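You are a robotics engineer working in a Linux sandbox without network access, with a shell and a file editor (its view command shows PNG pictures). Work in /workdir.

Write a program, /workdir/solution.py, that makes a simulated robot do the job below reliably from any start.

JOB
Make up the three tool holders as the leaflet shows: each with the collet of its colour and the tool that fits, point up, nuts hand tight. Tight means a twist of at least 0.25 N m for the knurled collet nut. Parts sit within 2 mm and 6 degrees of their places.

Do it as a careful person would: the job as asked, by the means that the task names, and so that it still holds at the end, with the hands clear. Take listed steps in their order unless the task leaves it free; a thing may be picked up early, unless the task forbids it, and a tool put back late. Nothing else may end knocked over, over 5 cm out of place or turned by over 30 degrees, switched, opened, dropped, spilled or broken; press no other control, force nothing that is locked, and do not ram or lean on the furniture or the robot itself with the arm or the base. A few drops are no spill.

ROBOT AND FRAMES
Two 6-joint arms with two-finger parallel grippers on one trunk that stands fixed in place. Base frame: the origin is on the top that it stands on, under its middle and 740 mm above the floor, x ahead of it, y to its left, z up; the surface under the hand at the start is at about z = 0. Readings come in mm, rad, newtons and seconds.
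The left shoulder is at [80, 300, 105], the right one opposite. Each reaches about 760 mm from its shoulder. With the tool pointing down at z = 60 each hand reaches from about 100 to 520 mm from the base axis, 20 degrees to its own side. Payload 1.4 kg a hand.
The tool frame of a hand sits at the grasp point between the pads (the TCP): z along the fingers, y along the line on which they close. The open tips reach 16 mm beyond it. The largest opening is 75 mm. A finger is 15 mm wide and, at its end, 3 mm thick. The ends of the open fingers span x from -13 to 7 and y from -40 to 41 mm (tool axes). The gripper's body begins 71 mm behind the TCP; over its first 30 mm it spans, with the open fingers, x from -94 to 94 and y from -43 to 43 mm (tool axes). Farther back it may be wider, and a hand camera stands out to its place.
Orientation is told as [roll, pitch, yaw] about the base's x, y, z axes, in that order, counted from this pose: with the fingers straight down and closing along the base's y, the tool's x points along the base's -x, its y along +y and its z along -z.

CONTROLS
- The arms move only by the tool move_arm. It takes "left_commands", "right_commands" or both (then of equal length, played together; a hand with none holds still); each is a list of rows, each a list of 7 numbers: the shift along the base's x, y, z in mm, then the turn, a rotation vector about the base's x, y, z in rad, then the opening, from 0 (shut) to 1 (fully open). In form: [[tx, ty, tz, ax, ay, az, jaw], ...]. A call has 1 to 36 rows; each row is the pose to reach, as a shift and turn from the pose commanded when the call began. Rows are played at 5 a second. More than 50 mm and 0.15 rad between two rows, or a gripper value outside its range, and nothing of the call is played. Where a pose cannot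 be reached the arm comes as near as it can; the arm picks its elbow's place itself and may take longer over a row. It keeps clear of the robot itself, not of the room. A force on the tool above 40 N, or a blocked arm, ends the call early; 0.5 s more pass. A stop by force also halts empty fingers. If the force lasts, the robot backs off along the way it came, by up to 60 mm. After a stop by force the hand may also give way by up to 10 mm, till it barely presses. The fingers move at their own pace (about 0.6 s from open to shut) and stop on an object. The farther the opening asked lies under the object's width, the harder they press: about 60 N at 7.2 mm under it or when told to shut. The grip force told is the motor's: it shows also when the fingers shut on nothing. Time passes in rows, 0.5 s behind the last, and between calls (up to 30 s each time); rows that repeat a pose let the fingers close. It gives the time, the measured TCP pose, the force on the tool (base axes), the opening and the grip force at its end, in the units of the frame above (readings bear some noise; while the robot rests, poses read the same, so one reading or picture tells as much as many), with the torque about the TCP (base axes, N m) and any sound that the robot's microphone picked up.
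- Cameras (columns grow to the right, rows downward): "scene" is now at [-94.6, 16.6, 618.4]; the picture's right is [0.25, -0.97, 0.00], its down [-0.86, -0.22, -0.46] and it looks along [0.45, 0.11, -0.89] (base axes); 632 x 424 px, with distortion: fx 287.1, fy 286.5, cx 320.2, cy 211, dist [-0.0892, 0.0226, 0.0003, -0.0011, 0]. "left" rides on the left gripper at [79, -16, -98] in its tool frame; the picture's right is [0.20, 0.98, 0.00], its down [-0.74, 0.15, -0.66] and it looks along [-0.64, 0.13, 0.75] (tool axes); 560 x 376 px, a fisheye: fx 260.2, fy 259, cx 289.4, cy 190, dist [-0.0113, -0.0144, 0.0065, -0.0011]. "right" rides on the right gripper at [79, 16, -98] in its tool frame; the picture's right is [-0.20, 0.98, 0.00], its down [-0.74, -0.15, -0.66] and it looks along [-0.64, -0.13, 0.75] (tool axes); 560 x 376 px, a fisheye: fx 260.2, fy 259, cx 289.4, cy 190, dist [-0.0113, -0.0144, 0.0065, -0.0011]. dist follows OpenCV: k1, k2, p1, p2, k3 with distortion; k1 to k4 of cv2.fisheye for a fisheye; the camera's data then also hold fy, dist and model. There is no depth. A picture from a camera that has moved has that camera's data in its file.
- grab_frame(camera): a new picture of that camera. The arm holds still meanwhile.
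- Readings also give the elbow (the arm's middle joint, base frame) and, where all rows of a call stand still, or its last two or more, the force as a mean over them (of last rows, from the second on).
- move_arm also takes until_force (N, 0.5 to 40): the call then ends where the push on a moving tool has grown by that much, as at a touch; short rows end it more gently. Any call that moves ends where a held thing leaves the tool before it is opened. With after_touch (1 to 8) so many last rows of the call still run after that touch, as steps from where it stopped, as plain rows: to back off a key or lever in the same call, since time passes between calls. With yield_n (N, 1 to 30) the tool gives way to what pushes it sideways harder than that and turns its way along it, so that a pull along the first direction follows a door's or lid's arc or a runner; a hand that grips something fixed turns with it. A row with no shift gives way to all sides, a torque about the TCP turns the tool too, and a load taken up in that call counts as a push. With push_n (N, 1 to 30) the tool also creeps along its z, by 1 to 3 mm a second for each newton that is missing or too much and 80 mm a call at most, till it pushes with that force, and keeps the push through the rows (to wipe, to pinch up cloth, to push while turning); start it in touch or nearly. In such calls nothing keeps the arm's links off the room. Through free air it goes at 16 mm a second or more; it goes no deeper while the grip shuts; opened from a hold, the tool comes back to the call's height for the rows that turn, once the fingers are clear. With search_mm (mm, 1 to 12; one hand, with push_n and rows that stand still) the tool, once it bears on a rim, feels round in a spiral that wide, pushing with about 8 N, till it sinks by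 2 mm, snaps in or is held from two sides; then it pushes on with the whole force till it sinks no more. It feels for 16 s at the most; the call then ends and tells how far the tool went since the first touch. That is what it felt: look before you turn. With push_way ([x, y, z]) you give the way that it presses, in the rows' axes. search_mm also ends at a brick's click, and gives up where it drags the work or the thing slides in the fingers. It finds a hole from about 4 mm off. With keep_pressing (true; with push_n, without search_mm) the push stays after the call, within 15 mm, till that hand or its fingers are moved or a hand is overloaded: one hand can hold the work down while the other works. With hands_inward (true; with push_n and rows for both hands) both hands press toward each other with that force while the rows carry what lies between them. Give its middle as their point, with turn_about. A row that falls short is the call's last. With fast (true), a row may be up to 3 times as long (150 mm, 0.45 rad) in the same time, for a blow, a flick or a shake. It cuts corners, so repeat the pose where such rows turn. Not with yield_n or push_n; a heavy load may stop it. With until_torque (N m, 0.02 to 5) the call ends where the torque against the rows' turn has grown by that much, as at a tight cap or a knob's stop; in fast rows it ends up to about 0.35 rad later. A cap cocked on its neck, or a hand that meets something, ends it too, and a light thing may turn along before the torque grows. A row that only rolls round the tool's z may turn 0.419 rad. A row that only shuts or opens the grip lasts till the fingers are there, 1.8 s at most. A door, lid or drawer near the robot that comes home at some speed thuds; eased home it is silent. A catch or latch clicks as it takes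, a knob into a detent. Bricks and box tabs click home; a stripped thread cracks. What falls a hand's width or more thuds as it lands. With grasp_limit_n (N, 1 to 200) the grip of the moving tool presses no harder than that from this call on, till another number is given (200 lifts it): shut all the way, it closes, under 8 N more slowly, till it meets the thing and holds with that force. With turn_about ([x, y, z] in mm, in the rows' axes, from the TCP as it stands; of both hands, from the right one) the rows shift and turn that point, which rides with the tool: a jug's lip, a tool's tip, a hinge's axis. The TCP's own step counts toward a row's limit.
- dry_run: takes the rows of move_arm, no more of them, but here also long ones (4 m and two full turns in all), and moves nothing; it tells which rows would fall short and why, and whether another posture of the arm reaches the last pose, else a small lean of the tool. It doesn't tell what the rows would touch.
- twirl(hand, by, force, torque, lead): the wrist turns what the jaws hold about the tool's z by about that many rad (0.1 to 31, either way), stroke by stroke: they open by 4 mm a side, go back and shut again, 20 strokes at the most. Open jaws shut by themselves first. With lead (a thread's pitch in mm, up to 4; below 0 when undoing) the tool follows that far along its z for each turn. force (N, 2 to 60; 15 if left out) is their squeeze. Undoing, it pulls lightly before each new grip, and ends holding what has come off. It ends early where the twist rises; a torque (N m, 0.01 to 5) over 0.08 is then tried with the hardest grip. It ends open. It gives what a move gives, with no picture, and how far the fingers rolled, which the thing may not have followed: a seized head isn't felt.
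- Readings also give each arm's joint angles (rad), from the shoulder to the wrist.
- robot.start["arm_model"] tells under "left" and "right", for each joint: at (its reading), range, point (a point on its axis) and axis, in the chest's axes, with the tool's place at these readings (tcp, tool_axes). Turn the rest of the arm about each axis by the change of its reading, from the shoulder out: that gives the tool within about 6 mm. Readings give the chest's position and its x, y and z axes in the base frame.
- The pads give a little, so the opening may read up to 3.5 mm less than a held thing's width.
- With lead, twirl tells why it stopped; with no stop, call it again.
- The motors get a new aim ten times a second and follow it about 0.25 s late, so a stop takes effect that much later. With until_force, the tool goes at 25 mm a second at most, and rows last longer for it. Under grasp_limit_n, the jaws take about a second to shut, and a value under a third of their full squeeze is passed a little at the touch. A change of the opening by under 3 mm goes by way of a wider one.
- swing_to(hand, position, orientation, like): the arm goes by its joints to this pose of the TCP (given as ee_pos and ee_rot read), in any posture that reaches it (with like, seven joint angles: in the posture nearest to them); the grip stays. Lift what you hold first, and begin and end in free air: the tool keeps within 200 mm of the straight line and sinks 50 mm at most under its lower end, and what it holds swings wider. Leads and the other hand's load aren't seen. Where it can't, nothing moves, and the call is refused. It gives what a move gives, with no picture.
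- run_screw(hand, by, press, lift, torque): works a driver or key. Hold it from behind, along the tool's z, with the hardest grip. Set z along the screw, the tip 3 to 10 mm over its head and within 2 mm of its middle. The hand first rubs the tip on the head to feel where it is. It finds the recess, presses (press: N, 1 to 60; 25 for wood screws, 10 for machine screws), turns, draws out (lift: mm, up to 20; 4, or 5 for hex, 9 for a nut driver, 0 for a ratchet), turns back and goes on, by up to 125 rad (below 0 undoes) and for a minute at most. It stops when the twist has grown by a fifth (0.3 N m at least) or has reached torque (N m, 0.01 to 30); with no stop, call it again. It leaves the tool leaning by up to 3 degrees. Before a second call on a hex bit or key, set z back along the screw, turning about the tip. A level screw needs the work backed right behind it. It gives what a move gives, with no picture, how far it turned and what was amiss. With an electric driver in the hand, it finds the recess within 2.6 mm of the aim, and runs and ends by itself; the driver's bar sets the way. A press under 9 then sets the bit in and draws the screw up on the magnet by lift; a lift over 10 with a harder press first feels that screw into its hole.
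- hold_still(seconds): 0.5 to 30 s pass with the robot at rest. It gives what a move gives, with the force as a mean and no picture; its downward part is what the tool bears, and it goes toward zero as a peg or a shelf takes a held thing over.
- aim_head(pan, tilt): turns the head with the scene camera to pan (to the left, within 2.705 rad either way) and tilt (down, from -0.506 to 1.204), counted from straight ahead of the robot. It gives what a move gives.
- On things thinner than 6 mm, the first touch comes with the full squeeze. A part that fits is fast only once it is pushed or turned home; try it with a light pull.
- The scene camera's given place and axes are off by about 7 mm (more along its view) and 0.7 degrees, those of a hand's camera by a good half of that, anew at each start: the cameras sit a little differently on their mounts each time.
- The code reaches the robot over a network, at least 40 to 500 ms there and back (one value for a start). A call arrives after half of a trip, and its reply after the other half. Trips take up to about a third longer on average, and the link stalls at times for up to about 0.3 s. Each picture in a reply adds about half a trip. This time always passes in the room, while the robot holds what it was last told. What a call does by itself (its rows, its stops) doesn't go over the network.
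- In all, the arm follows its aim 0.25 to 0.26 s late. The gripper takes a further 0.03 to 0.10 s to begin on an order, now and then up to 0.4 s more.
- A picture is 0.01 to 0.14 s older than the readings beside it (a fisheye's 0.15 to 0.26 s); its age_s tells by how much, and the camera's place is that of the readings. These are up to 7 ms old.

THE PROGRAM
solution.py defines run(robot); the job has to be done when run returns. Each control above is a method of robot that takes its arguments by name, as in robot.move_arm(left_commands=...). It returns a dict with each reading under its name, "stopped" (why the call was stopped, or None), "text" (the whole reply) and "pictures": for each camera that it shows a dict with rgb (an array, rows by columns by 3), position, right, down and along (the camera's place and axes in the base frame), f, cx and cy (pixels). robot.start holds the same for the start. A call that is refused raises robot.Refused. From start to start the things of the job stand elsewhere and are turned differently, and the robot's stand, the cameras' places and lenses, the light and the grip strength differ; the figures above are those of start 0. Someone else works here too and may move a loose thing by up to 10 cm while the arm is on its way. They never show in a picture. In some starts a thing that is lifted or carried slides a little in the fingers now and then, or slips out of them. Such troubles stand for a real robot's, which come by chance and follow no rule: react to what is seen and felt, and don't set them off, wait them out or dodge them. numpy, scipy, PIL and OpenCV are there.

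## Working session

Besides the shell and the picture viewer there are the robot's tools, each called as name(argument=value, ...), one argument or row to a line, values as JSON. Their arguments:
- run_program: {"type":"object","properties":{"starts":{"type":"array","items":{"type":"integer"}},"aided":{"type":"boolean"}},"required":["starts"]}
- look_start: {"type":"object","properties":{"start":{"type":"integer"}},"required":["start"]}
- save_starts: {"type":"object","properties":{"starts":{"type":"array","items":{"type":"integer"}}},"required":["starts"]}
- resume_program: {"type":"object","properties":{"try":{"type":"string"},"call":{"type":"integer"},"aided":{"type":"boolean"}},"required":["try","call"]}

Start 0 reads:
t: 0.0
left_ee_pos: [397.4, 296.1, 112.2]
left_ee_rot: [-0.005, 0.014, 0.004]
left_wrist_force: [-0.3, -0.1, 0.1]
left_ft_torque: [-0.02, -0.01, 0.02]
left_finger_gap: 75.3
left_gripper_force: 0.0
left_joint angles: [0.007, 0.442, 0.0, 1.339, 1.377, 1.566, 0.01]
left_elbow: [190.4, 301.2, 343.4]
right_ee_pos: [398.6, -295.5, 120.0]
right_ee_rot: [0.007, 0.024, 0.0]
right_wrist_force: [-0.7, 0.3, -0.7]
right_ft_torque: [0.03, 0.0, -0.01]
right_finger_gap: 74.8
right_gripper_force: 0.0
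right_joint angles: [0.009, 0.459, 0.0, 1.285, 1.424, 1.564, 0.009]
right_elbow: [198.5, -301.7, 340.3]
chest position: [0.1, -0.1, 104.9]
chest axes: [[1.0, 0.0, 0.0], [0.0, 1.0, 0.0], [0.0, 0.0, 1.0]]
head pan, tilt: [0.25, 1.093]
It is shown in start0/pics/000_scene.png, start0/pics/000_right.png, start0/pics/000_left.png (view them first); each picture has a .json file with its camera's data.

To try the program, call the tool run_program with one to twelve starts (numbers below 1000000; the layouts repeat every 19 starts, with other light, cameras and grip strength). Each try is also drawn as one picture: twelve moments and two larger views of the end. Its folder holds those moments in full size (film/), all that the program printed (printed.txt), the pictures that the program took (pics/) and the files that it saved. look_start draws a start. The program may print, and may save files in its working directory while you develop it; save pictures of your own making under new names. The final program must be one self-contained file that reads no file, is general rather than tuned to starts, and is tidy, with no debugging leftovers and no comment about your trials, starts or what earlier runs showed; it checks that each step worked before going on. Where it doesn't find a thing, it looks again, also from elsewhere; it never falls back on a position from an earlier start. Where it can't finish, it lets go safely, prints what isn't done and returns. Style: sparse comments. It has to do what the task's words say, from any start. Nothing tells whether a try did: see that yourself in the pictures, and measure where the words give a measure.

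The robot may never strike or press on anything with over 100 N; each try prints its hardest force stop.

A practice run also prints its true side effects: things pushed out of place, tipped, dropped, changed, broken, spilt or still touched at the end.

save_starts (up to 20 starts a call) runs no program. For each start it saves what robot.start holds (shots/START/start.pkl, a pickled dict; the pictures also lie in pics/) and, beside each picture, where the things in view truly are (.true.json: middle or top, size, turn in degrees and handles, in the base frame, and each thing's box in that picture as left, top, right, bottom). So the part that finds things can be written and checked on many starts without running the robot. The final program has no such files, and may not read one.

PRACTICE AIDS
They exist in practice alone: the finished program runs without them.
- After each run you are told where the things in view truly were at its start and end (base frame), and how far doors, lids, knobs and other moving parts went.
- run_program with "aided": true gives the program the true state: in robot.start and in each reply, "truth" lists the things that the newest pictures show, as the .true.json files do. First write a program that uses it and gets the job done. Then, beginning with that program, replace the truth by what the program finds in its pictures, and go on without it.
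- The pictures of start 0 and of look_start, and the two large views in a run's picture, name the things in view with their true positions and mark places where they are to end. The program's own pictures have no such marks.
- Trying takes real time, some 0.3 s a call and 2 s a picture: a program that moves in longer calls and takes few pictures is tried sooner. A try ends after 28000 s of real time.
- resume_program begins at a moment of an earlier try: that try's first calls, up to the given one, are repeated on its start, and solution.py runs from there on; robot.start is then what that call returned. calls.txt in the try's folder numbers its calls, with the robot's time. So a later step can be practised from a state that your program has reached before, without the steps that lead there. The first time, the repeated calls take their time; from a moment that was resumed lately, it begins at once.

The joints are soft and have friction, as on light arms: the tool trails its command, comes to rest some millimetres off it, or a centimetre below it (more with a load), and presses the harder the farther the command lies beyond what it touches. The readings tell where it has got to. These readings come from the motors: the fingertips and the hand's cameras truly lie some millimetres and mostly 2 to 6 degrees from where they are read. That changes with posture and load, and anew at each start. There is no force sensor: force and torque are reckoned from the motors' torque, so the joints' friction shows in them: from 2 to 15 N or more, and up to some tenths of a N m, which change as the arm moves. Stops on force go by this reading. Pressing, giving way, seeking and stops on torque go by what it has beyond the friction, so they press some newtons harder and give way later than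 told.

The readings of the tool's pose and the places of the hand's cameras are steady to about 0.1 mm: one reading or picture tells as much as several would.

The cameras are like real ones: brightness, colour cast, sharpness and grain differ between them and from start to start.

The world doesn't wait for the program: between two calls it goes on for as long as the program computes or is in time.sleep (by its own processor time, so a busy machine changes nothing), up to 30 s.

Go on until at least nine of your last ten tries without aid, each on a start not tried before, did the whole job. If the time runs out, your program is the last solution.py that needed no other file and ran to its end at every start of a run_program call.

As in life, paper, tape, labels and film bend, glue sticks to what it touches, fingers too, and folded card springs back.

```bash
cd /workdir; ls -laR . | head -50; cat start0/pics/*.json; nproc; free -g; python3 -V
```

```text
.:
total 16
drwxr-xr-x  4 agent agent 4096 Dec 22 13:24 .
drwxr-xr-x 22 root  root  4096 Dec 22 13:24 ..
drwxr-xr-x  2 agent agent 4096 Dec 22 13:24 pics
drwxr-xr-x  3 agent agent 4096 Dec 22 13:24 start0

./pics:
total 8
drwxr-xr-x 2 agent agent 4096 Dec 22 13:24 .
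drwxr-xr-x 4 agent agent 4096 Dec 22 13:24 ..

./start0:
total 12
drwxr-xr-x 3 agent agent 4096 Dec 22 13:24 .
drwxr-xr-x 4 agent agent 4096 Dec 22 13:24 ..
drwxr-xr-x 2 agent agent 4096 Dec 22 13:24 pics

./start0/pics:
total 904
drwxr-xr-x 2 agent agent   4096 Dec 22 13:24 .
drwxr-xr-x 3 agent agent   4096 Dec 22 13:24 ..
-rw-r--r-- 1 agent agent    274 Jan  1  1970 000_left.json
-rw-r--r-- 1 agent agent 263667 Jan  1  1970 000_left.png
-rw-r--r-- 1 agent agent    273 Jan  1  1970 000_right.json
-rw-r--r-- 1 agent agent 266637 Jan  1  1970 000_right.png
-rw-r--r-- 1 agent agent    273 Jan  1  1970 000_scene.json
-rw-r--r-- 1 agent agent 367583 Jan  1  1970 000_scene.png
{"position": [319.4, 279.9, 211.5], "right": [-0.2056, 0.9787, -0.0016], "down": [0.7483, 0.1583, 0.6442], "along": [0.6307, 0.1313, -0.7648], "f": 260.2, "cx": 289.4, "cy": 190.0, "fy": 259.0, "dist": [-0.0113, -0.0144, 0.0065, -0.0011], "model": "fisheye", "age_s": 0.185}{"position": [323.6, -279.7, 218.7], "right": [0.2026, 0.9792, 0.0019], "down": [0.7551, -0.1574, 0.6364], "along": [0.6234, -0.1274, -0.7714], "f": 260.2, "cx": 289.4, "cy": 190.0, "fy": 259.0, "dist": [-0.0113, -0.0144, 0.0065, -0.0011], "model": "fisheye", "age_s": 0.2}{"position": [-94.6, 16.6, 618.4], "right": [0.2468, -0.9691, 0.0], "down": [-0.8601, -0.2191, -0.4607], "along": [0.4464, 0.1137, -0.8876], "f": 287.1, "cx": 320.2, "cy": 211.0, "fy": 286.5, "dist": [-0.0892, 0.0226, 0.0003, -0.0011, 0], "model": "radial", "age_s": 0.113}2
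               total        used        free      shared  buff/cache   available
Mem:               3           0           3           0           0           3
Swap:              0           0           0
Python 3.13.15
```

View /workdir/start0/pics/000_scene.png

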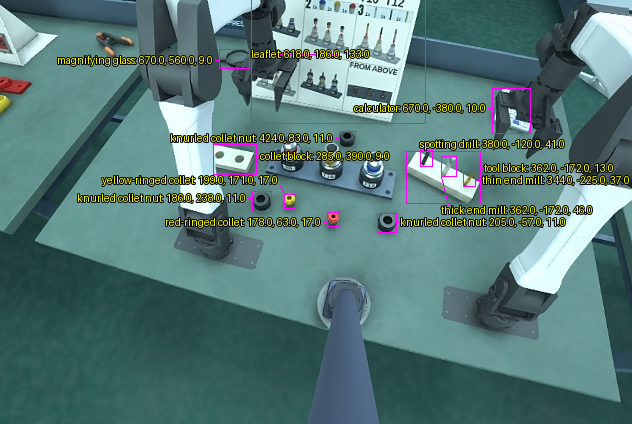

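View /workdir/start0/pics/000_right.png

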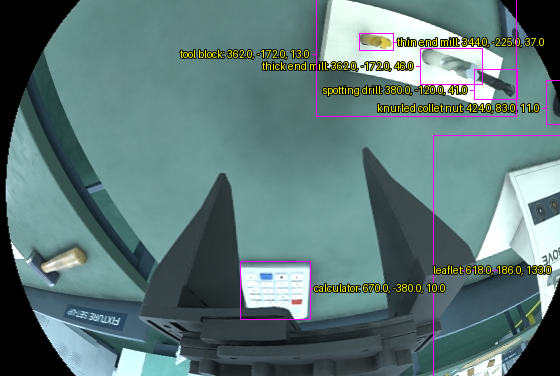

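View /workdir/start0/pics/000_left.png

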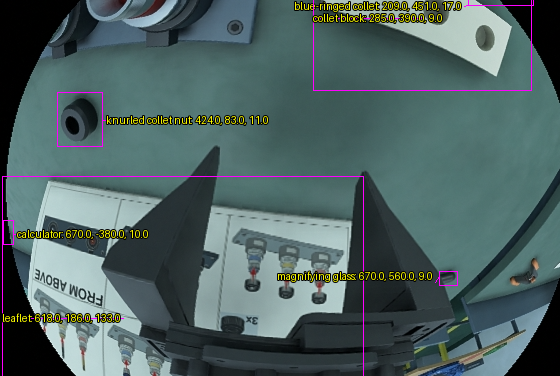

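save_starts(
  starts=[0,1,2,3,4,5,6,7,8,9,10,11,12,13,14,15,16,17,18],
)

```text
shots/0: start.pkl, pics/000_scene.true.json, pics/000_right.true.json, pics/000_left.true.json
shots/1: start.pkl, pics/000_scene.true.json, pics/000_right.true.json, pics/000_left.true.json
shots/2: start.pkl, pics/000_scene.true.json, pics/000_right.true.json, pics/000_left.true.json
shots/3: start.pkl, pics/000_scene.true.json, pics/000_right.true.json, pics/000_left.true.json
shots/4: start.pkl, pics/000_scene.true.json, pics/000_right.true.json, pics/000_left.true.json
shots/5: start.pkl, pics/000_scene.true.json, pics/000_right.true.json, pics/000_left.true.json
shots/6: start.pkl, pics/000_scene.true.json, pics/000_right.true.json, pics/000_left.true.json
shots/7: start.pkl, pics/000_scene.true.json, pics/000_right.true.json, pics/000_left.true.json
shots/8: start.pkl, pics/000_scene.true.json, pics/000_right.true.json, pics/000_left.true.json
shots/9: start.pkl, pics/000_scene.true.json, pics/000_right.true.json, pics/000_left.true.json
shots/10: start.pkl, pics/000_scene.true.json, pics/000_right.true.json, pics/000_left.true.json
shots/11: start.pkl, pics/000_scene.true.json, pics/000_right.true.json, pics/000_left.true.json
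shots/12: start.pkl, pics/000_scene.true.json, pics/000_right.true.json, pics/000_left.true.json
shots/13: start.pkl, pics/000_scene.true.json, pics/000_right.true.json, pics/000_left.true.json
shots/14: start.pkl, pics/000_scene.true.json, pics/000_right.true.json, pics/000_left.true.json
shots/15: start.pkl, pics/000_scene.true.json, pics/000_right.true.json, pics/000_left.true.json
shots/16: start.pkl, pics/000_scene.true.json, pics/000_right.true.json, pics/000_left.true.json
shots/17: start.pkl, pics/000_scene.true.json, pics/000_right.true.json, pics/000_left.true.json
shots/18: start.pkl, pics/000_scene.true.json, pics/000_right.true.json, pics/000_left.true.json
```

look_start(
  start=1,
)

```text
t: 0.0
left_ee_pos: [394.7, 296.1, 115.2]
left_ee_rot: [-0.005, 0.026, 0.0]
left_wrist_force: [-0.5, 0.5, -0.3]
left_ft_torque: [-0.02, -0.02, 0.0]
left_finger_gap: 75.1
left_gripper_force: 0.1
left_joint angles: [0.009, 0.442, 0.0, 1.326, 1.398, 1.566, 0.009]
left_elbow: [192.2, 298.8, 344.5]
right_ee_pos: [397.1, -296.0, 120.6]
right_ee_rot: [0.006, 0.031, -0.002]
right_wrist_force: [-0.2, 0.5, -0.8]
right_ft_torque: [0.01, 0.01, 0.01]
right_finger_gap: 74.7
right_gripper_force: 0.0
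right_joint angles: [0.009, 0.457, 0.0, 1.283, 1.431, 1.566, 0.01]
right_elbow: [195.5, -298.2, 342.0]
chest position: [-0.1, 0.1, 105.0]
chest axes: [[1.0, 0.0, 0.0], [0.0, 1.0, 0.0], [0.0, 0.0, 1.0]]
head pan, tilt: [-0.126, 1.009]
pictures: runs/002_start1/pics/000_scene.png, runs/002_start1/pics/000_right.png, runs/002_start1/pics/000_left.png
```

```bash
cd /workdir; ls -R shots/0; cat shots/0/pics/000_scene.true.json; python3 -c "
import pickle
d=pickle.load(open('shots/0/start.pkl','rb'))
for k,v in d.items():
    if k=='pictures':
        for c,p in v.items(): print(c,{a:(b if a!='rgb' else (b.shape,b.dtype)) for a,b in p.items()})
    else: print(k,repr(v))
"; pip list 2>/dev/null; which gcc g++ cc
```

```text
shots/0:
pics
start.pkl

shots/0/pics:
000_left.json
000_left.png
000_left.true.json
000_right.json
000_right.png
000_right.true.json
000_scene.json
000_scene.png
000_scene.true.json
{"time_s": 0.0, "things": [{"name": "red-ringed collet", "centre": [178.0, 63.0, 17.0], "size": [26.0, 26.0, 34.0], "yaw": 145.0, "tilt": 0, "foot_top_z": [0.0, 34.0], "box": [327, 212, 339, 226]}, {"name": "thin end mill", "centre": [344.0, -225.0, 37.0], "size": [8.0, 8.0, 66.0], "yaw": -109.0, "tilt": 0, "foot_top_z": [4.0, 70.0], "box": [463, 173, 475, 186]}, {"name": "yellow-ringed collet", "centre": [199.0, 171.0, 17.0], "size": [26.0, 26.0, 34.0], "yaw": -92.0, "tilt": 0, "foot_top_z": [0.0, 34.0], "box": [284, 194, 295, 208]}, {"name": "spotting drill", "centre": [380.0, -120.0, 41.0], "size": [10.0, 10.0, 74.0], "yaw": -109.0, "tilt": 0, "foot_top_z": [4.0, 78.0], "box": [420, 150, 432, 166]}, {"name": "blue-ringed collet", "centre": [209.0, 451.0, 17.0], "size": [26.0, 26.0, 34.0], "yaw": 116.0, "tilt": 0, "foot_top_z": [0.0, 34.0]}, {"name": "thick end mill", "centre":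 [362.0, -172.0, 46.0], "size": [12.0, 12.0, 83.0], "yaw": -109.0, "tilt": 0, "foot_top_z": [4.0, 87.0], "box": [441, 156, 456, 176]}, {"name": "knurled collet nut", "centre": [186.0, 238.0, 11.0], "size": [42.0, 42.0, 22.0], "yaw": -74.0, "tilt": 0, "foot_top_z": [0.0, 22.0], "box": [252, 191, 271, 211]}, {"name": "knurled collet nut", "centre": [424.0, 83.0, 11.0], "size": [42.0, 42.0, 22.0], "yaw": -154.0, "tilt": 0, "foot_top_z": [0.0, 22.0], "box": [339, 131, 355, 147]}, {"name": "knurled collet nut", "centre": [205.0, -57.0, 11.0], "size": [42.0, 42.0, 22.0], "yaw": -43.0, "tilt": 0, "foot_top_z": [0.0, 22.0], "box": [377, 213, 396, 232]}, {"name": "tool block", "centre": [362.0, -172.0, 13.0], "size": [170.0, 56.0, 26.0], "yaw": -109.0, "tilt": 0, "foot_top_z": [0.0, 26.0], "box": [406, 151, 480, 203]}, {"name": "collet block", "centre": [285.0, 390.0, 9.0], "size": [170.0, 56.0, 18.0], "yaw": -90.0, "tilt": 0, "foot_top_z": [0.0, 18.0], "box": [213, 144, 256, 174]}, {"name": "leaflet", "centre": [618.0, 186.0, 133.0], "size": [420.0, 193.0, 265.0], "yaw": -90.0, "tilt": 0, "foot_top_z": [0.0, 265.0], "box": [251, -11, 425, 123]}, {"name": "calculator", "centre": [670.0, -380.0, 10.0], "size": [100.0, 145.0, 20.0], "yaw": -102.0, "tilt": 0, "foot_top_z": [0.0, 20.0], "box": [492, 88, 530, 133]}, {"name": "magnifying glass", "centre": [670.0, 560.0, 9.0], "size": [190.0, 83.0, 18.0], "yaw": -70.0, "tilt": 0, "foot_top_z": [0.0, 18.0], "handles": [[654.0, 605.0, 9.0]], "box": [219, 49, 249, 68]}]}stopped None
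text 't: 0.0\nleft_ee_pos: [397.4, 296.1, 112.2]\nleft_ee_rot: [-0.005, 0.014, 0.004]\nleft_wrist_force: [-0.3, -0.1, 0.1]\nleft_ft_torque: [-0.02, -0.01, 0.02]\nleft_finger_gap: 75.3\nleft_gripper_force: 0.0\nleft_joint angles: [0.007, 0.442, 0.0, 1.339, 1.377, 1.566, 0.01]\nleft_elbow: [190.4, 301.2, 343.4]\nright_ee_pos: [398.6, -295.5, 120.0]\nright_ee_rot: [0.007, 0.024, 0.0]\nright_wrist_force: [-0.7, 0.3, -0.7]\nright_ft_torque: [0.03, 0.0, -0.01]\nright_finger_gap: 74.8\nright_gripper_force: 0.0\nright_joint angles: [0.009, 0.459, 0.0, 1.285, 1.424, 1.564, 0.009]\nright_elbow: [198.5, -301.7, 340.3]\nchest position: [0.1, -0.1, 104.9]\nchest axes: [[1.0, 0.0, 0.0], [0.0, 1.0, 0.0], [0.0, 0.0, 1.0]]\nhead pan, tilt: [0.25, 1.093]'
t 0.0
left_ee_pos [397.4, 296.1, 112.2]
left_ee_rot [-0.005, 0.014, 0.004]
left_wrist_force [-0.3, -0.1, 0.1]
left_ft_torque [-0.02, -0.01, 0.02]
left_finger_gap 75.3
left_gripper_force 0.0
left_joint angles [0.007, 0.442, 0.0, 1.339, 1.377, 1.566, 0.01]
left_elbow [190.4, 301.2, 343.4]
right_ee_pos [398.6, -295.5, 120.0]
right_ee_rot [0.007, 0.024, 0.0]
right_wrist_force [-0.7, 0.3, -0.7]
right_ft_torque [0.03, 0.0, -0.01]
right_finger_gap 74.8
right_gripper_force 0.0
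right_joint angles [0.009, 0.459, 0.0, 1.285, 1.424, 1.564, 0.009]
right_elbow [198.5, -301.7, 340.3]
chest position [0.1, -0.1, 104.9]
chest axes [[1.0, 0.0, 0.0], [0.0, 1.0, 0.0], [0.0, 0.0, 1.0]]
head pan, tilt [0.25, 1.093]
scene {'position': array([-94.6,  16.6, 618.4]), 'right': array([ 0.2468, -0.9691,  0.    ]), 'down': array([-0.8601, -0.2191, -0.4607]), 'along': array([ 0.4464,  0.1137, -0.8876]), 'f': 287.1, 'cx': 320.2, 'cy': 211.0, 'fy': 286.5, 'dist': array([-0.0892,  0.0226,  0.0003, -0.0011,  0.    ]), 'model': 'radial', 'age_s': 0.113, 'rgb': ((424, 632, 3), dtype('uint8'))}
right {'position': array([ 323.6, -279.7,  218.7]), 'right': array([0.2026, 0.9792, 0.0019]), 'down': array([ 0.7551, -0.1574,  0.6364]), 'along': array([ 0.6234, -0.1274, -0.7714]), 'f': 260.2, 'cx': 289.4, 'cy': 190.0, 'fy': 259.0, 'dist': array([-0.0113, -0.0144,  0.0065, -0.0011]), 'model': 'fisheye', 'age_s': 0.2, 'rgb': ((376, 560, 3), dtype('uint8'))}
left {'position': array([319.4, 279.9, 211.5]), 'right': array([-0.2056,  0.9787, -0.0016]), 'down': array([0.7483, 0.1583, 0.6442]), 'along': array([ 0.6307,  0.1313, -0.7648]), 'f': 260.2, 'cx': 289.4, 'cy': 190.0, 'fy': 259.0, 'dist': array([-0.0113, -0.0144,  0.0065, -0.0011]), 'model': 'fisheye', 'age_s': 0.185, 'rgb': ((376, 560, 3), dtype('uint8'))}
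arm_model {'left': {'at': [0.00785, 0.44104, 0.0, 1.33814, 1.37706, 1.56626, 0.01047], 'range': [[-2.58309, 3.01942], [-1.53589, 2.05949], [0.0, 0.0], [0.03491, 3.05433], [-1.53589, 1.53589], [0.03491, 3.10669], [-2.05949, 2.05949]], 'point': [[60.0, 300.0, -40.9], [80.0, 299.8, 0.0], [80.0, 299.8, 0.0], [192.7, 298.9, 238.8], [444.8, 297.0, 246.8], [483.2, 296.7, 172.2], [443.2, 296.8, 137.5]], 'axis': [[0.0, 0.0, -1.0], [0.0079, 1.0, 0.0], [0.0, 0.0, 0.0], [0.0079, 1.0, 0.0], [0.0079, 1.0, 0.0], [0.9999, -0.0079, -0.0147], [0.0147, 0.0044, 0.9999]], 'slides': [False, False, False, False, False, False, False], 'tcp': [397.2, 296.1, 7.2], 'tool_axes': [[-0.9999, -0.0026, 0.0148], [-0.0027, 1.0, -0.0044], [-0.0147, -0.0044, -0.9999]]}, 'right': {'at': [0.00873, 0.45832, 0.0, 1.28404, 1.42367, 1.56312, 0.00838], 'range': [[-2.58309, 3.01942], [-1.53589, 2.05949], [0.0, 0.0], [0.03491, 3.05433], [-1.53589, 1.53589], [0.03491, 3.10669], [-2.05949, 2.05949]], 'point': [[60.0, -300.0, -40.9], [80.0, -299.8, 0.0], [80.0, -299.8, 0.0], [196.8, -298.8, 236.8], [448.5, -296.6, 254.1], [486.1, -296.3, 179.1], [445.8, -296.3, 144.8]], 'axis': [[0.0, 0.0, 1.0], [-0.0088, 1.0, 0.0], [0.0, 0.0, 0.0], [-0.0088, 1.0, 0.0], [-0.0088, 1.0, 0.0], [-0.9997, -0.0088, 0.0244], [-0.0245, 0.0075, -0.9997]], 'slides': [False, False, False, False, False, False, False], 'tcp': [398.6, -295.4, 14.9], 'tool_axes': [[-0.9997, -0.0004, 0.0245], [-0.0002, 1.0, 0.0075], [-0.0245, 0.0075, -0.9997]]}}which: no gcc in (/usr/local/sbin:/usr/local/bin:/usr/sbin:/usr/bin:/sbin:/bin)
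which: no g++ in (/usr/local/sbin:/usr/local/bin:/usr/sbin:/usr/bin:/sbin:/bin)
which: no cc in (/usr/local/sbin:/usr/local/bin:/usr/sbin:/usr/bin:/sbin:/bin)
```

View /workdir/runs/002_start1/pics/000_scene.png

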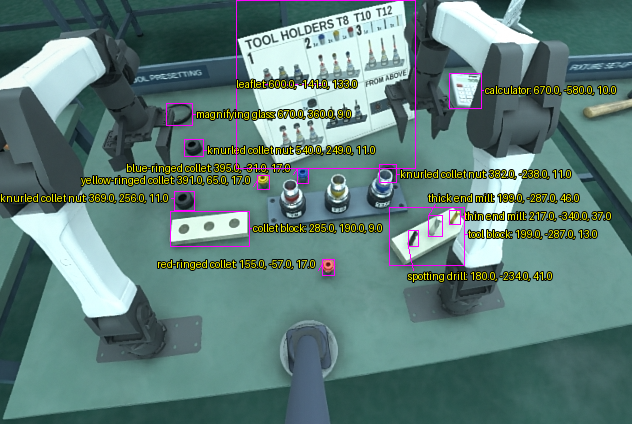

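```bash
cd /workdir; mkdir -p v; cat > /tmp/m.py <<'E'
import pickle,cv2,numpy as np,json
ims=[]
for s in range(19):
    d=pickle.load(open(f'shots/{s}/start.pkl','rb'))
    im=d['pictures']['scene']['rgb'][:,:,::-1].copy()
    cv2.putText(im,str(s),(10,400),0,1,(255,255,255),2)
    ims.append(im)
    th={}
    for c in ['scene','left','right']:
        for t in json.load(open(f'shots/{s}/pics/000_{c}.true.json'))['things']:
            th[(t['name'],tuple(t['centre']))]=t
    print('---',s,d['head pan, tilt'],im.shape,d['pictures']['left']['rgb'].shape, d['pictures']['left']['f'],d['left_ee_pos'],d['right_ee_pos'])
    print('; '.join(f"{k[0].replace('knurled collet ','').replace('-ringed collet','')} {[int(x) for x in k[1]]}"+(f" y{t['yaw']:.0f}" if 'block' in k[0] or 'leaf' in k[0] else '')+(f" TILT{t['tilt']}" if t['tilt'] else '') for k,t in sorted(th.items())))
ims.append(ims[0]*0)
for k in range(5):
    a=ims[4*k:4*k+4]
    cv2.imwrite(f'v/m{k}.png',np.vstack([np.hstack(a[:2]),np.hstack(a[2:])]))
E
python3 /tmp/m.py; python3 -c "
import cv2,scipy,numpy;print(cv2.__version__,scipy.__version__,numpy.__version__)
import pkgutil;print([m.name for m in pkgutil.iter_modules() if 'site-packages' in str(m.module_finder)])"
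```

```text
--- 0 [0.25, 1.093] (424, 632, 3) (376, 560, 3) 260.2 [397.4, 296.1, 112.2] [398.6, -295.5, 120.0]
blue [209, 451, 17]; calculator [670, -380, 10]; collet block [285, 390, 9] y-90; nut [186, 238, 11]; nut [205, -57, 11]; nut [424, 83, 11]; leaflet [618, 186, 133] y-90; magnifying glass [670, 560, 9]; red [178, 63, 17]; spotting drill [380, -120, 41]; thick end mill [362, -172, 46]; thin end mill [344, -225, 37]; tool block [362, -172, 13] y-109; yellow [199, 171, 17]
--- 1 [-0.126, 1.009] (424, 632, 3) (376, 560, 3) 260.2 [394.7, 296.1, 115.2] [397.1, -296.0, 120.6]
blue [395, -31, 17]; calculator [670, -580, 10]; collet block [285, 190, 9] y-90; nut [369, 256, 11]; nut [382, -238, 11]; nut [540, 249, 11]; leaflet [600, -141, 133] y-72; magnifying glass [670, 360, 9]; red [155, -57, 17]; spotting drill [180, -234, 41]; thick end mill [199, -287, 46]; thin end mill [217, -340, 37]; tool block [199, -287, 13] y-70; yellow [391, 65, 17]
--- 2 [-0.752, 1.114] (424, 632, 3) (376, 560, 3) 260.2 [396.2, 296.2, 118.3] [395.3, -297.0, 123.9]
blue [348, -179, 17]; calculator [620, -630, 10]; collet block [235, 140, 9] y-90; nut [19, -452, 11]; nut [104, 107, 11]; nut [111, -65, 11]; leaflet [493, -267, 133] y-90; magnifying glass [620, 310, 9]; red [384, 25, 17]; spotting drill [313, -393, 41]; thick end mill [281, -439, 46]; thin end mill [248, -485, 37]; tool block [281, -439, 13] y-125; yellow [193, -57, 17]
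--- 3 [-0.134, 1.077] (424, 632, 3) (376, 560, 3) 260.2 [395.7, 295.7, 115.0] [282.7, -448.9, 119.5]
blue [213, -159, 17]; calculator [670, -580, 10]; collet block [227, 96, 9] y-105; nut [180, -74, 11]; nut [264, 292, 11]; nut [350, 262, 11]; leaflet [596, -43, 133] y-99; magnifying glass [670, 360, 9]; red [398, 88, 17]; spotting drill [175, -373, 41]; thick end mill [207, -419, 46]; thin end mill [239, -465, 37]; tool block [207, -419, 13] y-55; yellow [283, 147, 17]
--- 4 [-0.106, 1.101] (424, 632, 3) (376, 560, 3) 260.2 [395.9, 296.0, 115.0] [396.4, -295.8, 120.9]
blue [157, 79, 17]; calculator [670, -580, 10]; collet block [285, 190, 9] y-90; nut [320, 328, 11]; nut [374, 54, 11]; nut [426, -166, 11]; leaflet [642, -107, 133] y-105; magnifying glass [670, 360, 9]; red [96, 77, 17]; spotting drill [326, -356, 41]; thick end mill [294, -402, 46]; thin end mill [262, -448, 37]; tool block [294, -402, 13] y-125; yellow [428, 222, 17]
--- 5 [0.068, 0.974] (424, 632, 3) (376, 560, 3) 260.2 [397.8, 295.7, 105.7] [397.1, -295.6, 120.3]
blue [337, 305, 17]; calculator [670, -580, 10]; collet block [285, 190, 9] y-90; nut [184, -60, 11]; nut [437, 271, 11]; nut [511, -363, 11]; leaflet [591, -6, 133] y-98; magnifying glass [670, 360, 9]; red [434, -99, 17]; spotting drill [278, -329, 41]; thick end mill [303, -380, 46]; thin end mill [327, -430, 37]; tool block [303, -380, 13] y-64; yellow [97, 130, 17]
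--- 6 [-0.698, 0.953] (424, 632, 3) (376, 560, 3) 260.2 [398.2, 296.1, 115.8] [397.6, -295.8, 120.1]
blue [164, 46, 17]; collet block [235, 40, 9] y-90; nut [74, -565, 11]; nut [160, -255, 11]; nut [368, -77, 11]; leaflet [586, -370, 133] y-94; magnifying glass [620, 210, 9]; red [438, -41, 17]; spotting drill [234, -510, 41]; thick end mill [240, -565, 46]; thin end mill [245, -621, 37]; tool block [240, -565, 13] y-84; yellow [407, 25, 17]
--- 7 [-0.37, 1.14] (424, 632, 3) (376, 560, 3) 260.2 [396.0, 295.9, 123.1] [398.7, -296.4, 127.4]
blue [111, 48, 17]; calculator [620, -630, 10]; collet block [235, 140, 9] y-90; nut [75, 157, 11]; nut [129, -30, 11]; nut [153, -181, 11]; leaflet [545, -63, 133] y-104; magnifying glass [620, 310, 9]; red [356, -169, 17]; thick end mill [148, -449, 46]; thin end mill [124, -500, 37]; tool block [148, -449, 13] y-115; yellow [361, -81, 17]
--- 8 [-0.105, 1.037] (424, 632, 3) (376, 560, 3) 260.2 [398.6, 295.8, 116.2] [396.3, -296.4, 122.2]
blue [379, 204, 17]; calculator [670, -580, 10]; collet block [285, 190, 9] y-90; nut [162, 141, 11]; nut [386, 330, 11]; nut [444, -359, 11]; leaflet [633, -38, 133] y-93; magnifying glass [670, 360, 9]; red [394, 102, 17]; spotting drill [164, -319, 41]; tool block [175, -374, 13] y-78; yellow [182, -132, 17]
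--- 9 [-0.365, 0.983] (424, 632, 3) (376, 560, 3) 260.2 [398.4, 295.6, 114.7] [397.6, -296.0, 120.6]
blue [120, -106, 17]; calculator [620, -580, 10]; collet block [235, 190, 9] y-90; nut [339, 76, 11]; nut [394, -207, 11]; nut [397, 154, 11]; leaflet [553, -119, 133] y-86; magnifying glass [620, 360, 9]; red [154, 238, 17]; spotting drill [160, -285, 41]; thin end mill [194, -392, 37]; tool block [177, -338, 13] y-72; yellow [317, 185, 17]
--- 10 [-0.251, 1.052] (424, 632, 3) (376, 560, 3) 260.2 [398.0, 295.7, 108.6] [397.3, -296.6, 120.8]
blue [104, 19, 17]; calculator [670, -580, 10]; collet block [285, 190, 9] y-90; nut [306, -376, 11]; nut [476, 123, 11]; nut [557, 106, 11]; leaflet [541, -212, 133] y-86; magnifying glass [670, 360, 9]; red [462, 38, 17]; spotting drill [184, -326, 41]; thin end mill [168, -437, 37]; tool block [176, -381, 13] y-98; yellow [515, 291, 17]
--- 11 [-0.141, 1.108] (424, 632, 3) (376, 560, 3) 260.2 [393.8, 296.7, 109.9] [397.6, -295.9, 123.7]
blue [390, 297, 17]; calculator [670, -580, 10]; collet block [285, 190, 9] y-90; nut [165, -104, 11]; nut [207, -31, 11]; nut [403, -51, 11]; leaflet [657, -118, 133] y-97; magnifying glass [670, 360, 9]; red [411, -169, 17]; spotting drill [223, -302, 41]; thick end mill [202, -354, 46]; tool block [202, -354, 13] y-112; yellow [217, 76, 17]
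--- 12 [0.367, 0.97] (424, 632, 3) (376, 560, 3) 260.2 [393.2, 295.6, 116.4] [397.2, -296.2, 120.9]
blue [58, 479, 17]; calculator [620, -330, 10]; collet block [235, 440, 9] y-90; nut [340, 180, 11]; nut [385, -147, 11]; nut [425, 585, 11]; leaflet [566, 148, 133] y-97; magnifying glass [620, 610, 9]; red [175, 90, 17]; spotting drill [201, -78, 41]; thick end mill [170, -125, 46]; thin end mill [140, -172, 37]; tool block [170, -125, 13] y-123; yellow [380, 295, 17]
--- 13 [-0.323, 1.15] (424, 632, 3) (376, 560, 3) 260.2 [396.8, 296.1, 115.7] [396.7, -296.2, 121.1]
blue [342, -71, 17]; calculator [620, -630, 10]; collet block [235, 140, 9] y-90; nut [158, -211, 11]; nut [278, 294, 11]; nut [468, 129, 11]; leaflet [592, -150, 133] y-89; magnifying glass [620, 310, 9]; red [387, -148, 17]; thick end mill [190, -473, 46]; thin end mill [189, -529, 37]; tool block [190, -473, 13] y-91; yellow [113, -82, 17]
--- 14 [-0.237, 1.025] (424, 632, 3) (376, 560, 3) 260.2 [396.9, 295.6, 115.2] [228.7, -504.8, 119.7]
blue [462, -70, 17]; collet block [285, 140, 9] y-90; nut [154, -190, 11]; nut [394, 74, 11]; nut [424, -145, 11]; leaflet [625, -64, 133] y-95; magnifying glass [670, 310, 9]; red [371, 163, 17]; spotting drill [308, -447, 41]; thick end mill [341, -492, 46]; thin end mill [375, -537, 37]; tool block [341, -492, 13] y-53; yellow [130, 33, 17]
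--- 15 [-0.103, 0.895] (424, 632, 3) (376, 560, 3) 260.2 [399.1, 295.3, 132.4] [399.2, -296.5, 127.0]
blue [460, 270, 17]; calculator [670, -580, 10]; collet block [285, 190, 9] y-90; nut [218, -94, 11]; nut [401, -435, 11]; nut [406, -90, 11]; leaflet [623, -149, 133] y-78; magnifying glass [670, 360, 9]; red [393, -179, 17]; spotting drill [158, -282, 41]; thick end mill [182, -332, 46]; tool block [182, -332, 13] y-64; yellow [375, 207, 17]
--- 16 [-0.581, 1.08] (424, 632, 3) (376, 560, 3) 260.2 [395.8, 296.0, 117.6] [395.3, -296.5, 123.4]
blue [538, 57, 17]; collet block [285, 140, 9] y-90; nut [167, 40, 11]; nut [191, -56, 11]; nut [400, -315, 11]; leaflet [601, -208, 133] y-99; magnifying glass [670, 310, 9]; red [426, -172, 17]; thick end mill [149, -424, 46]; thin end mill [142, -480, 37]; tool block [149, -424, 13] y-97; yellow [438, -49, 17]
--- 17 [0.014, 0.951] (424, 632, 3) (376, 560, 3) 260.2 [397.9, 296.2, 114.7] [398.2, -296.3, 120.5]
blue [419, -99, 17]; calculator [670, -580, 10]; collet block [285, 190, 9] y-90; nut [266, 359, 11]; nut [389, -334, 11]; nut [396, 129, 11]; leaflet [614, -210, 133] y-100; magnifying glass [670, 360, 9]; red [249, -29, 17]; spotting drill [178, -224, 41]; thick end mill [188, -279, 46]; thin end mill [198, -334, 37]; tool block [188, -279, 13] y-80; yellow [552, 73, 17]
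--- 18 [-0.271, 0.942] (424, 632, 3) (376, 560, 3) 260.2 [397.0, 295.8, 114.7] [397.2, -296.6, 120.6]
blue [417, -37, 17]; calculator [670, -580, 10]; collet block [285, 190, 9] y-90; nut [124, -93, 11]; nut [447, -94, 11]; nut [468, 188, 11]; leaflet [653, -94, 133] y-83; magnifying glass [670, 360, 9]; red [336, 317, 17]; thin end mill [166, -446, 37]; tool block [170, -390, 13] y-93; yellow [182, -100, 17]
4.12.0 1.16.1 2.3.5
['OpenGL', 'PIL', 'absl', 'etils', 'fsspec', 'glfw', 'importlib_resources', 'mujoco', 'numpy', 'scipy', 'typing_extensions', 'zipp']
```

View /workdir/v/m0.png

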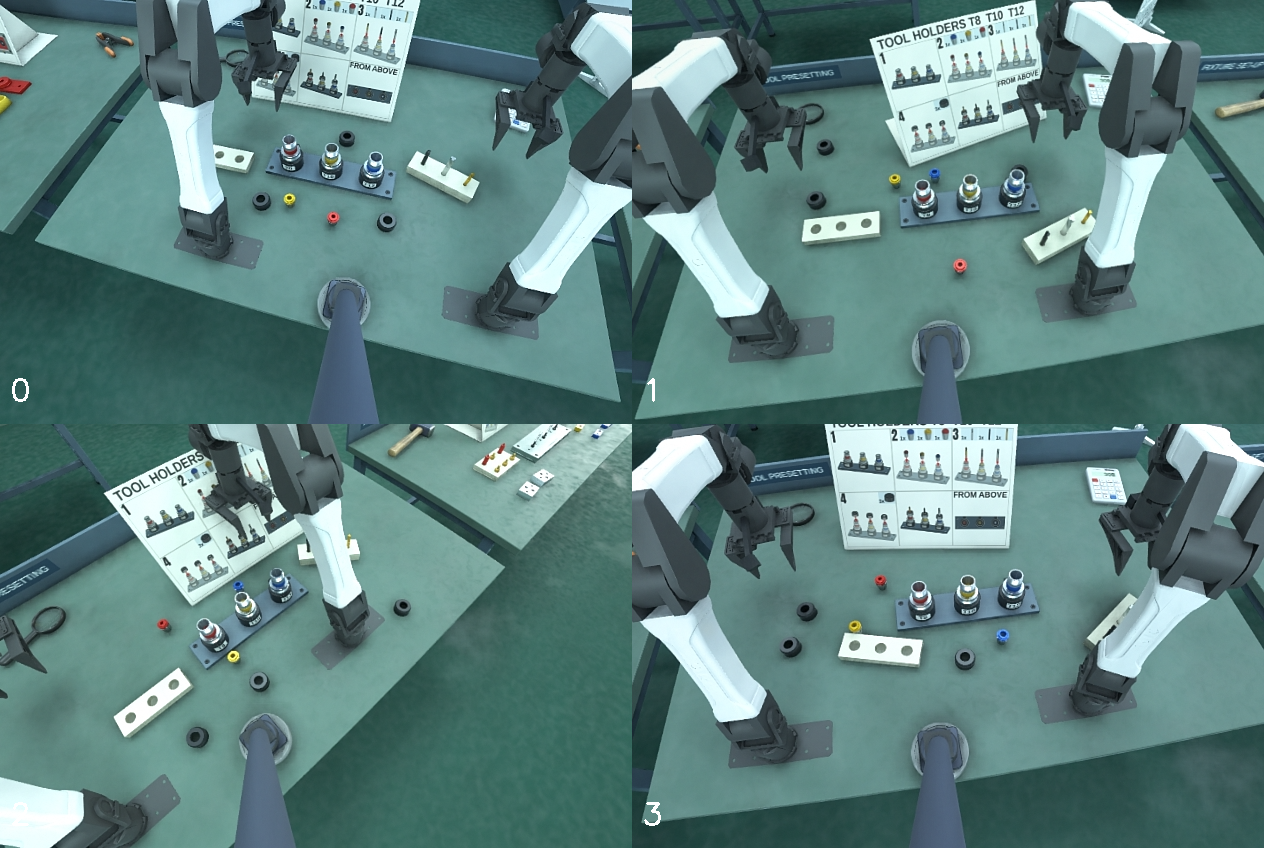

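View /workdir/v/m1.png

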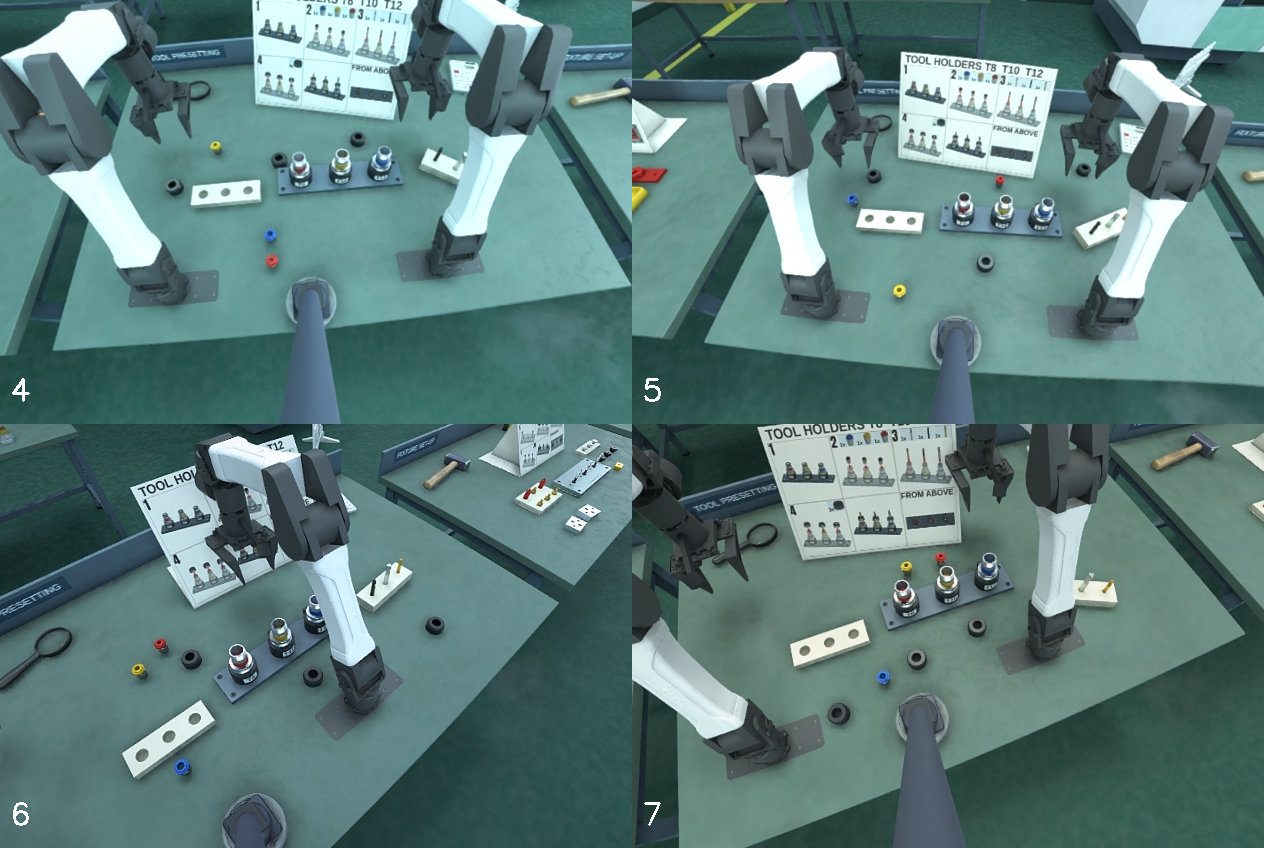

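View /workdir/v/m2.png

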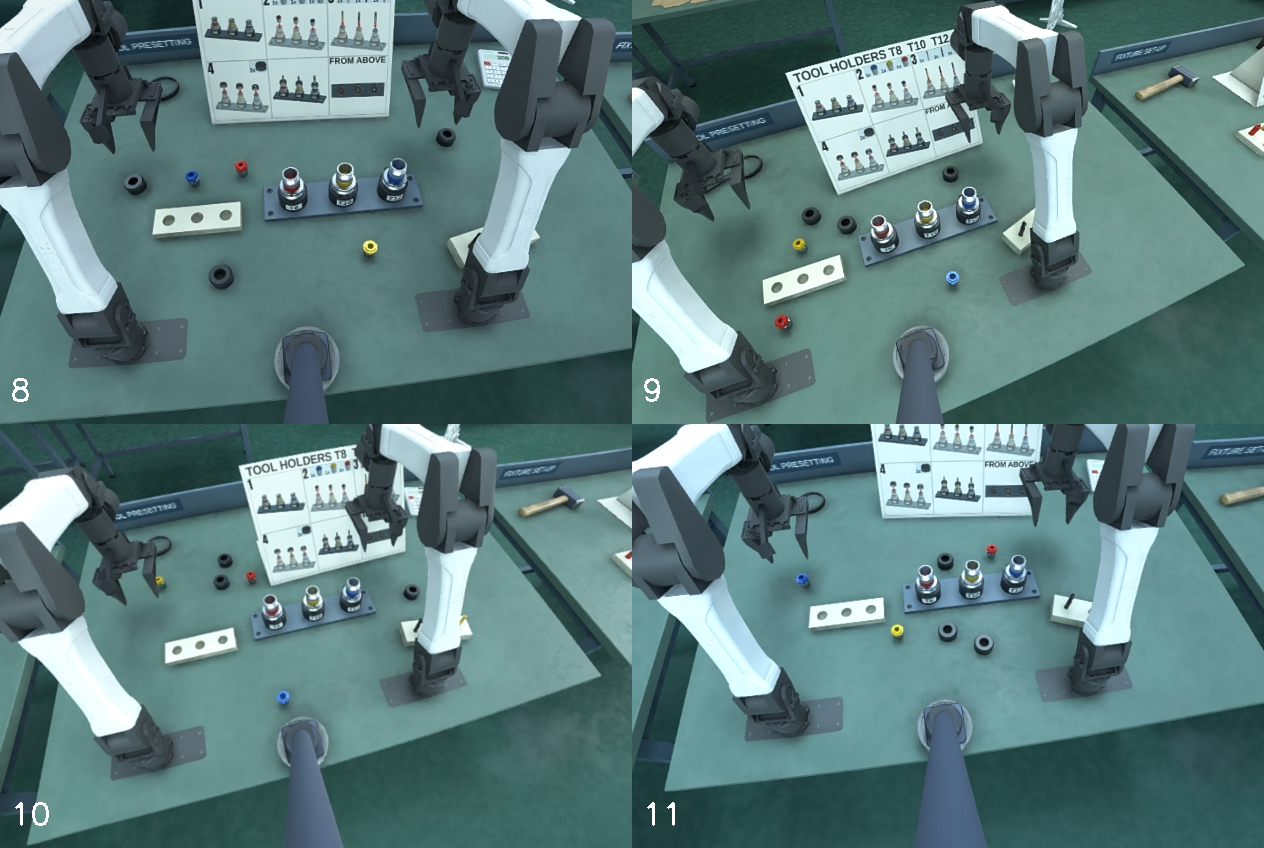

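View /workdir/v/m3.png

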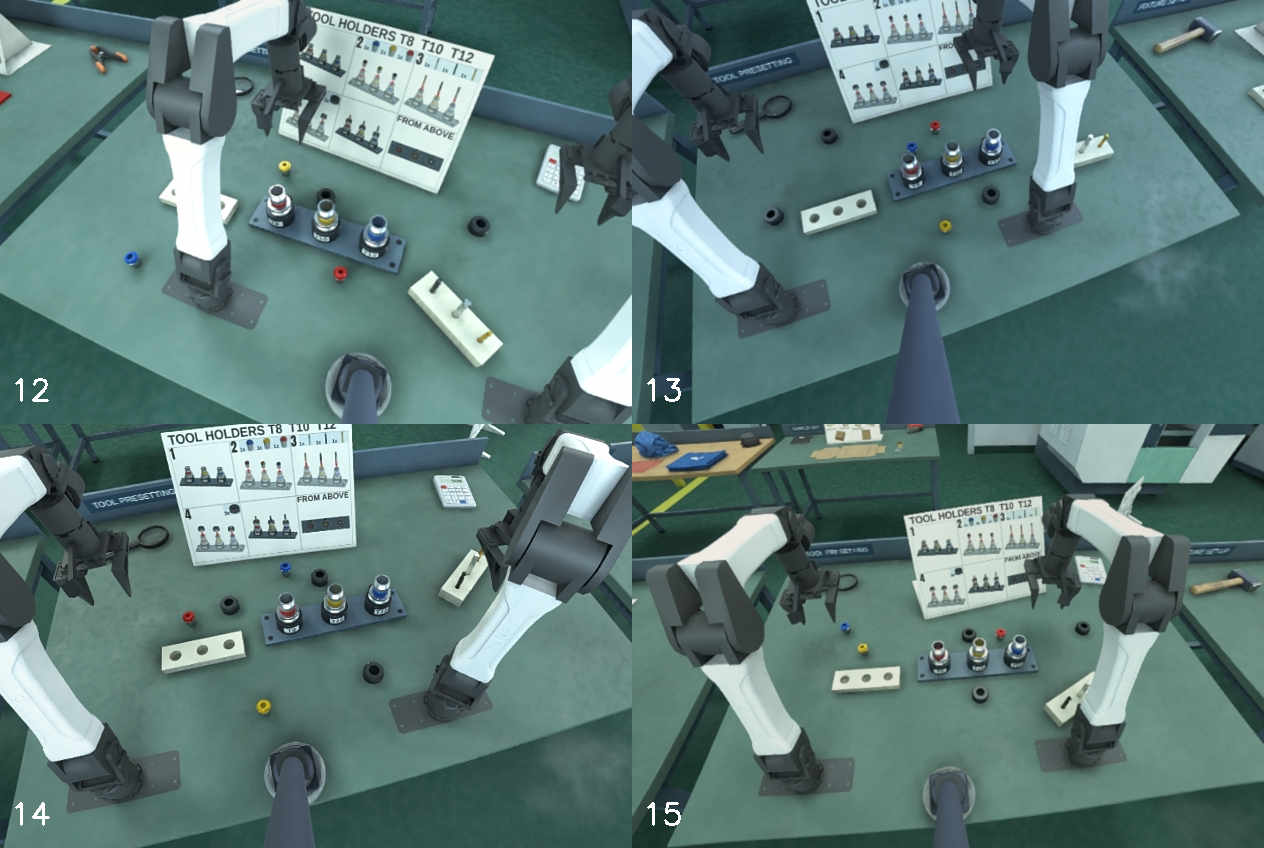

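```bash
cd /workdir; mkdir -p dev; cat > dev/kin.py <<'E'
import numpy as np
from scipy.spatial.transform import Rotation as Rot
def rv(v): return Rot.from_rotvec(v).as_matrix()
def logR(R): return Rot.from_matrix(R).as_rotvec()
DOWN=np.diag([-1.,1,-1])
def rpy(r): return Rot.from_euler('xyz',r).as_matrix()@DOWN
class Kin:
    def __init__(s,m,chest):
        s.at=np.array(m['at']);s.rng=np.array(m['range']);s.pt=np.array(m['point'])+chest
        s.ax=np.array(m['axis']);s.tcp=np.array(m['tcp'])+chest;s.R=np.array(m['tool_axes']).T
        s.idx=[0,1,3,4,5,6]
    def fk(s,q):
        R=np.eye(3);t=np.zeros(3);P=[];A=[]
        for i in s.idx:
            P.append(R@s.pt[i]+t);A.append(R@s.ax[i])
            r=rv(s.ax[i]/np.linalg.norm(s.ax[i])*(q[i]-s.at[i]))
            t=t+R@(s.pt[i]-r@s.pt[i]);R=R@r
        return R@s.tcp+t,R@s.R,np.array(P),np.array(A)
    def ik(s,p,R,q=None):
        q=s.at.copy() if q is None else np.array(q,float)
        for _ in range(80):
            t,r,P,A=s.fk(q)
            e=np.r_[p-t,200*logR(R@r.T)]
            if np.abs(e).max()<.02:break
            J=np.vstack([np.cross(A,t-P).T,200*A.T])
            d=np.linalg.solve(J.T@J+25*np.eye(6),J.T@e)
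            d*=min(1,.4/np.abs(d).max())
            q[s.idx]+=d;q=np.clip(q,s.rng[:,0],s.rng[:,1])
        return q,np.abs(e).max()
E
cat > /tmp/k.py <<'E'
import sys;sys.path.insert(0,'dev')
from kin import *
import pickle
d=pickle.load(open('shots/0/start.pkl','rb'))
k=Kin(d['arm_model']['right'],np.array(d['chest position']))
print(k.fk(d['right_joint angles'])[:2],d['right_ee_pos'],rpy(d['right_ee_rot']))
for pitch in [0.1,0,-.1,-.3,-.5,-.8,-1.2,-1.57]:
    print('pitch',pitch,'tool z',rpy([0,pitch,0])[:,2].round(2))
    for z in [260,230,200,180,160,140,120,100,60,20]:
        print('%4d'%z,''.join('#' if k.ik(np.array([60+r,-300,z]),rpy([0,pitch,0]))[1]<.5 else '.' for r in range(40,760,20)))
    print('     40   140  240  340  440  540  640  740')
E
python3 /tmp/k.py; python3 -c "
import os
for b in ['osmesa','egl']:
    os.system(f'MUJOCO_GL={b} python3 -c \"import mujoco;print(mujoco.__version__);m=mujoco.MjModel.from_xml_string(chr(60)+\\\\\"mujoco/>\\\\\");r=mujoco.Renderer(m);print(1)\" 2>&1 | tail -2')"
```

```text
(array([ 398.41790601, -295.53018165,  119.40521031]), array([[-9.99649963e-01,  1.41297464e-04, -2.64634886e-02],
       [-4.93924851e-05,  1.00000644e+00,  6.59555642e-03],
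       [ 2.64659953e-02,  6.58697345e-03, -9.99656327e-01]])) [398.6, -295.5, 120.0] [[-9.99712014e-01  1.67982501e-04 -2.39971081e-02]
 [-1.35525272e-20  9.99975500e-01  6.99994283e-03]
 [ 2.39976961e-02  6.99792695e-03 -9.99687521e-01]]
pitch 0.1 tool z [-0.1  0.  -1. ]
 260 ....................................
 230 ....................................
 200 ....................................
 180 ....................................
 160 .......###..........................
 140 ...###########......................
 120 ..##############....................
 100 #################...................
  60 ###################.................
  20 ####################................
     40   140  240  340  440  540  640  740
pitch 0 tool z [ 0.  0. -1.]
 260 ....................................
 230 ....................................
 200 ....................................
 180 .........#..........................
 160 .....##########.....................
 140 ...##############...................
 120 .#################..................
 100 ###################.................
  60 #####################...............
  20 ######################..............
     40   140  240  340  440  540  640  740
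pitch -0.1 tool z [ 0.1  0.  -1. ]
 260 ....................................
 230 ....................................
 200 .........###........................
 180 .....###########....................
 160 ...###############..................
 140 ..#################.................
 120 .###################................
 100 #####################...............
  60 ######################..............
  20 #######################.............
     40   140  240  340  440  540  640  740
pitch -0.3 tool z [ 0.3   0.   -0.96]
 260 ....................................
 230 .......##########...................
 200 ....################................
 180 ...##################...............
 160 ..####################..............
 140 .######################.............
 120 .######################.............
 100 ########################............
  60 #########################...........
  20 ##########################..........
     40   140  240  340  440  540  640  740
pitch -0.5 tool z [ 0.48  0.   -0.88]
 260 ......##############................
 230 ....##################..............
 200 ...####################.............
 180 ..######################............
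 160 .########################...........
 140 .########################...........
 120 ##########################..........
 100 ###########################.........
  60 ###########################.........
  20 .###########################........
     40   140  240  340  440  540  640  740
pitch -0.8 tool z [ 0.72  0.   -0.7 ]
 260 ..#######################...........
 230 .##########################.........
 200 .###########################........
 180 #############################.......
 160 #############################.......
 140 ##############################......
 120 .#############################......
 100 ..#############################.....
  60 ....###########################.....
  20 .....###########################....
     40   140  240  340  440  540  640  740
pitch -1.2 tool z [ 0.93  0.   -0.36]
 260 ################################....
 230 ################################....
 200 ...##############################...
 180 .....#############################..
 160 ......############################..
 140 .......###########################..
 120 .......############################.
 100 ........###########################.
  60 ...........########################.
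  20 ..............######################
     40   140  240  340  440  540  640  740
pitch -1.57 tool z [ 1.  0. -0.]
 260 .......############################.
 230 ........############################
 200 .........###########################
 180 ..........##########################
 160 ..........##########################
 140 .............#######################
 120 ...............#####################
 100 ...............#####################
  60 ....................################
  20 .......................#############
     40   140  240  340  440  540  640  740
                                        ^^^^^^^^^^^^^^^^
AttributeError: 'NoneType' object has no attribute 'glGetError'
                         ^^^^^^^^^^^^^^^^^^^^^^^^^^^^^^
AttributeError: 'NoneType' object has no attribute 'eglQueryString'
```

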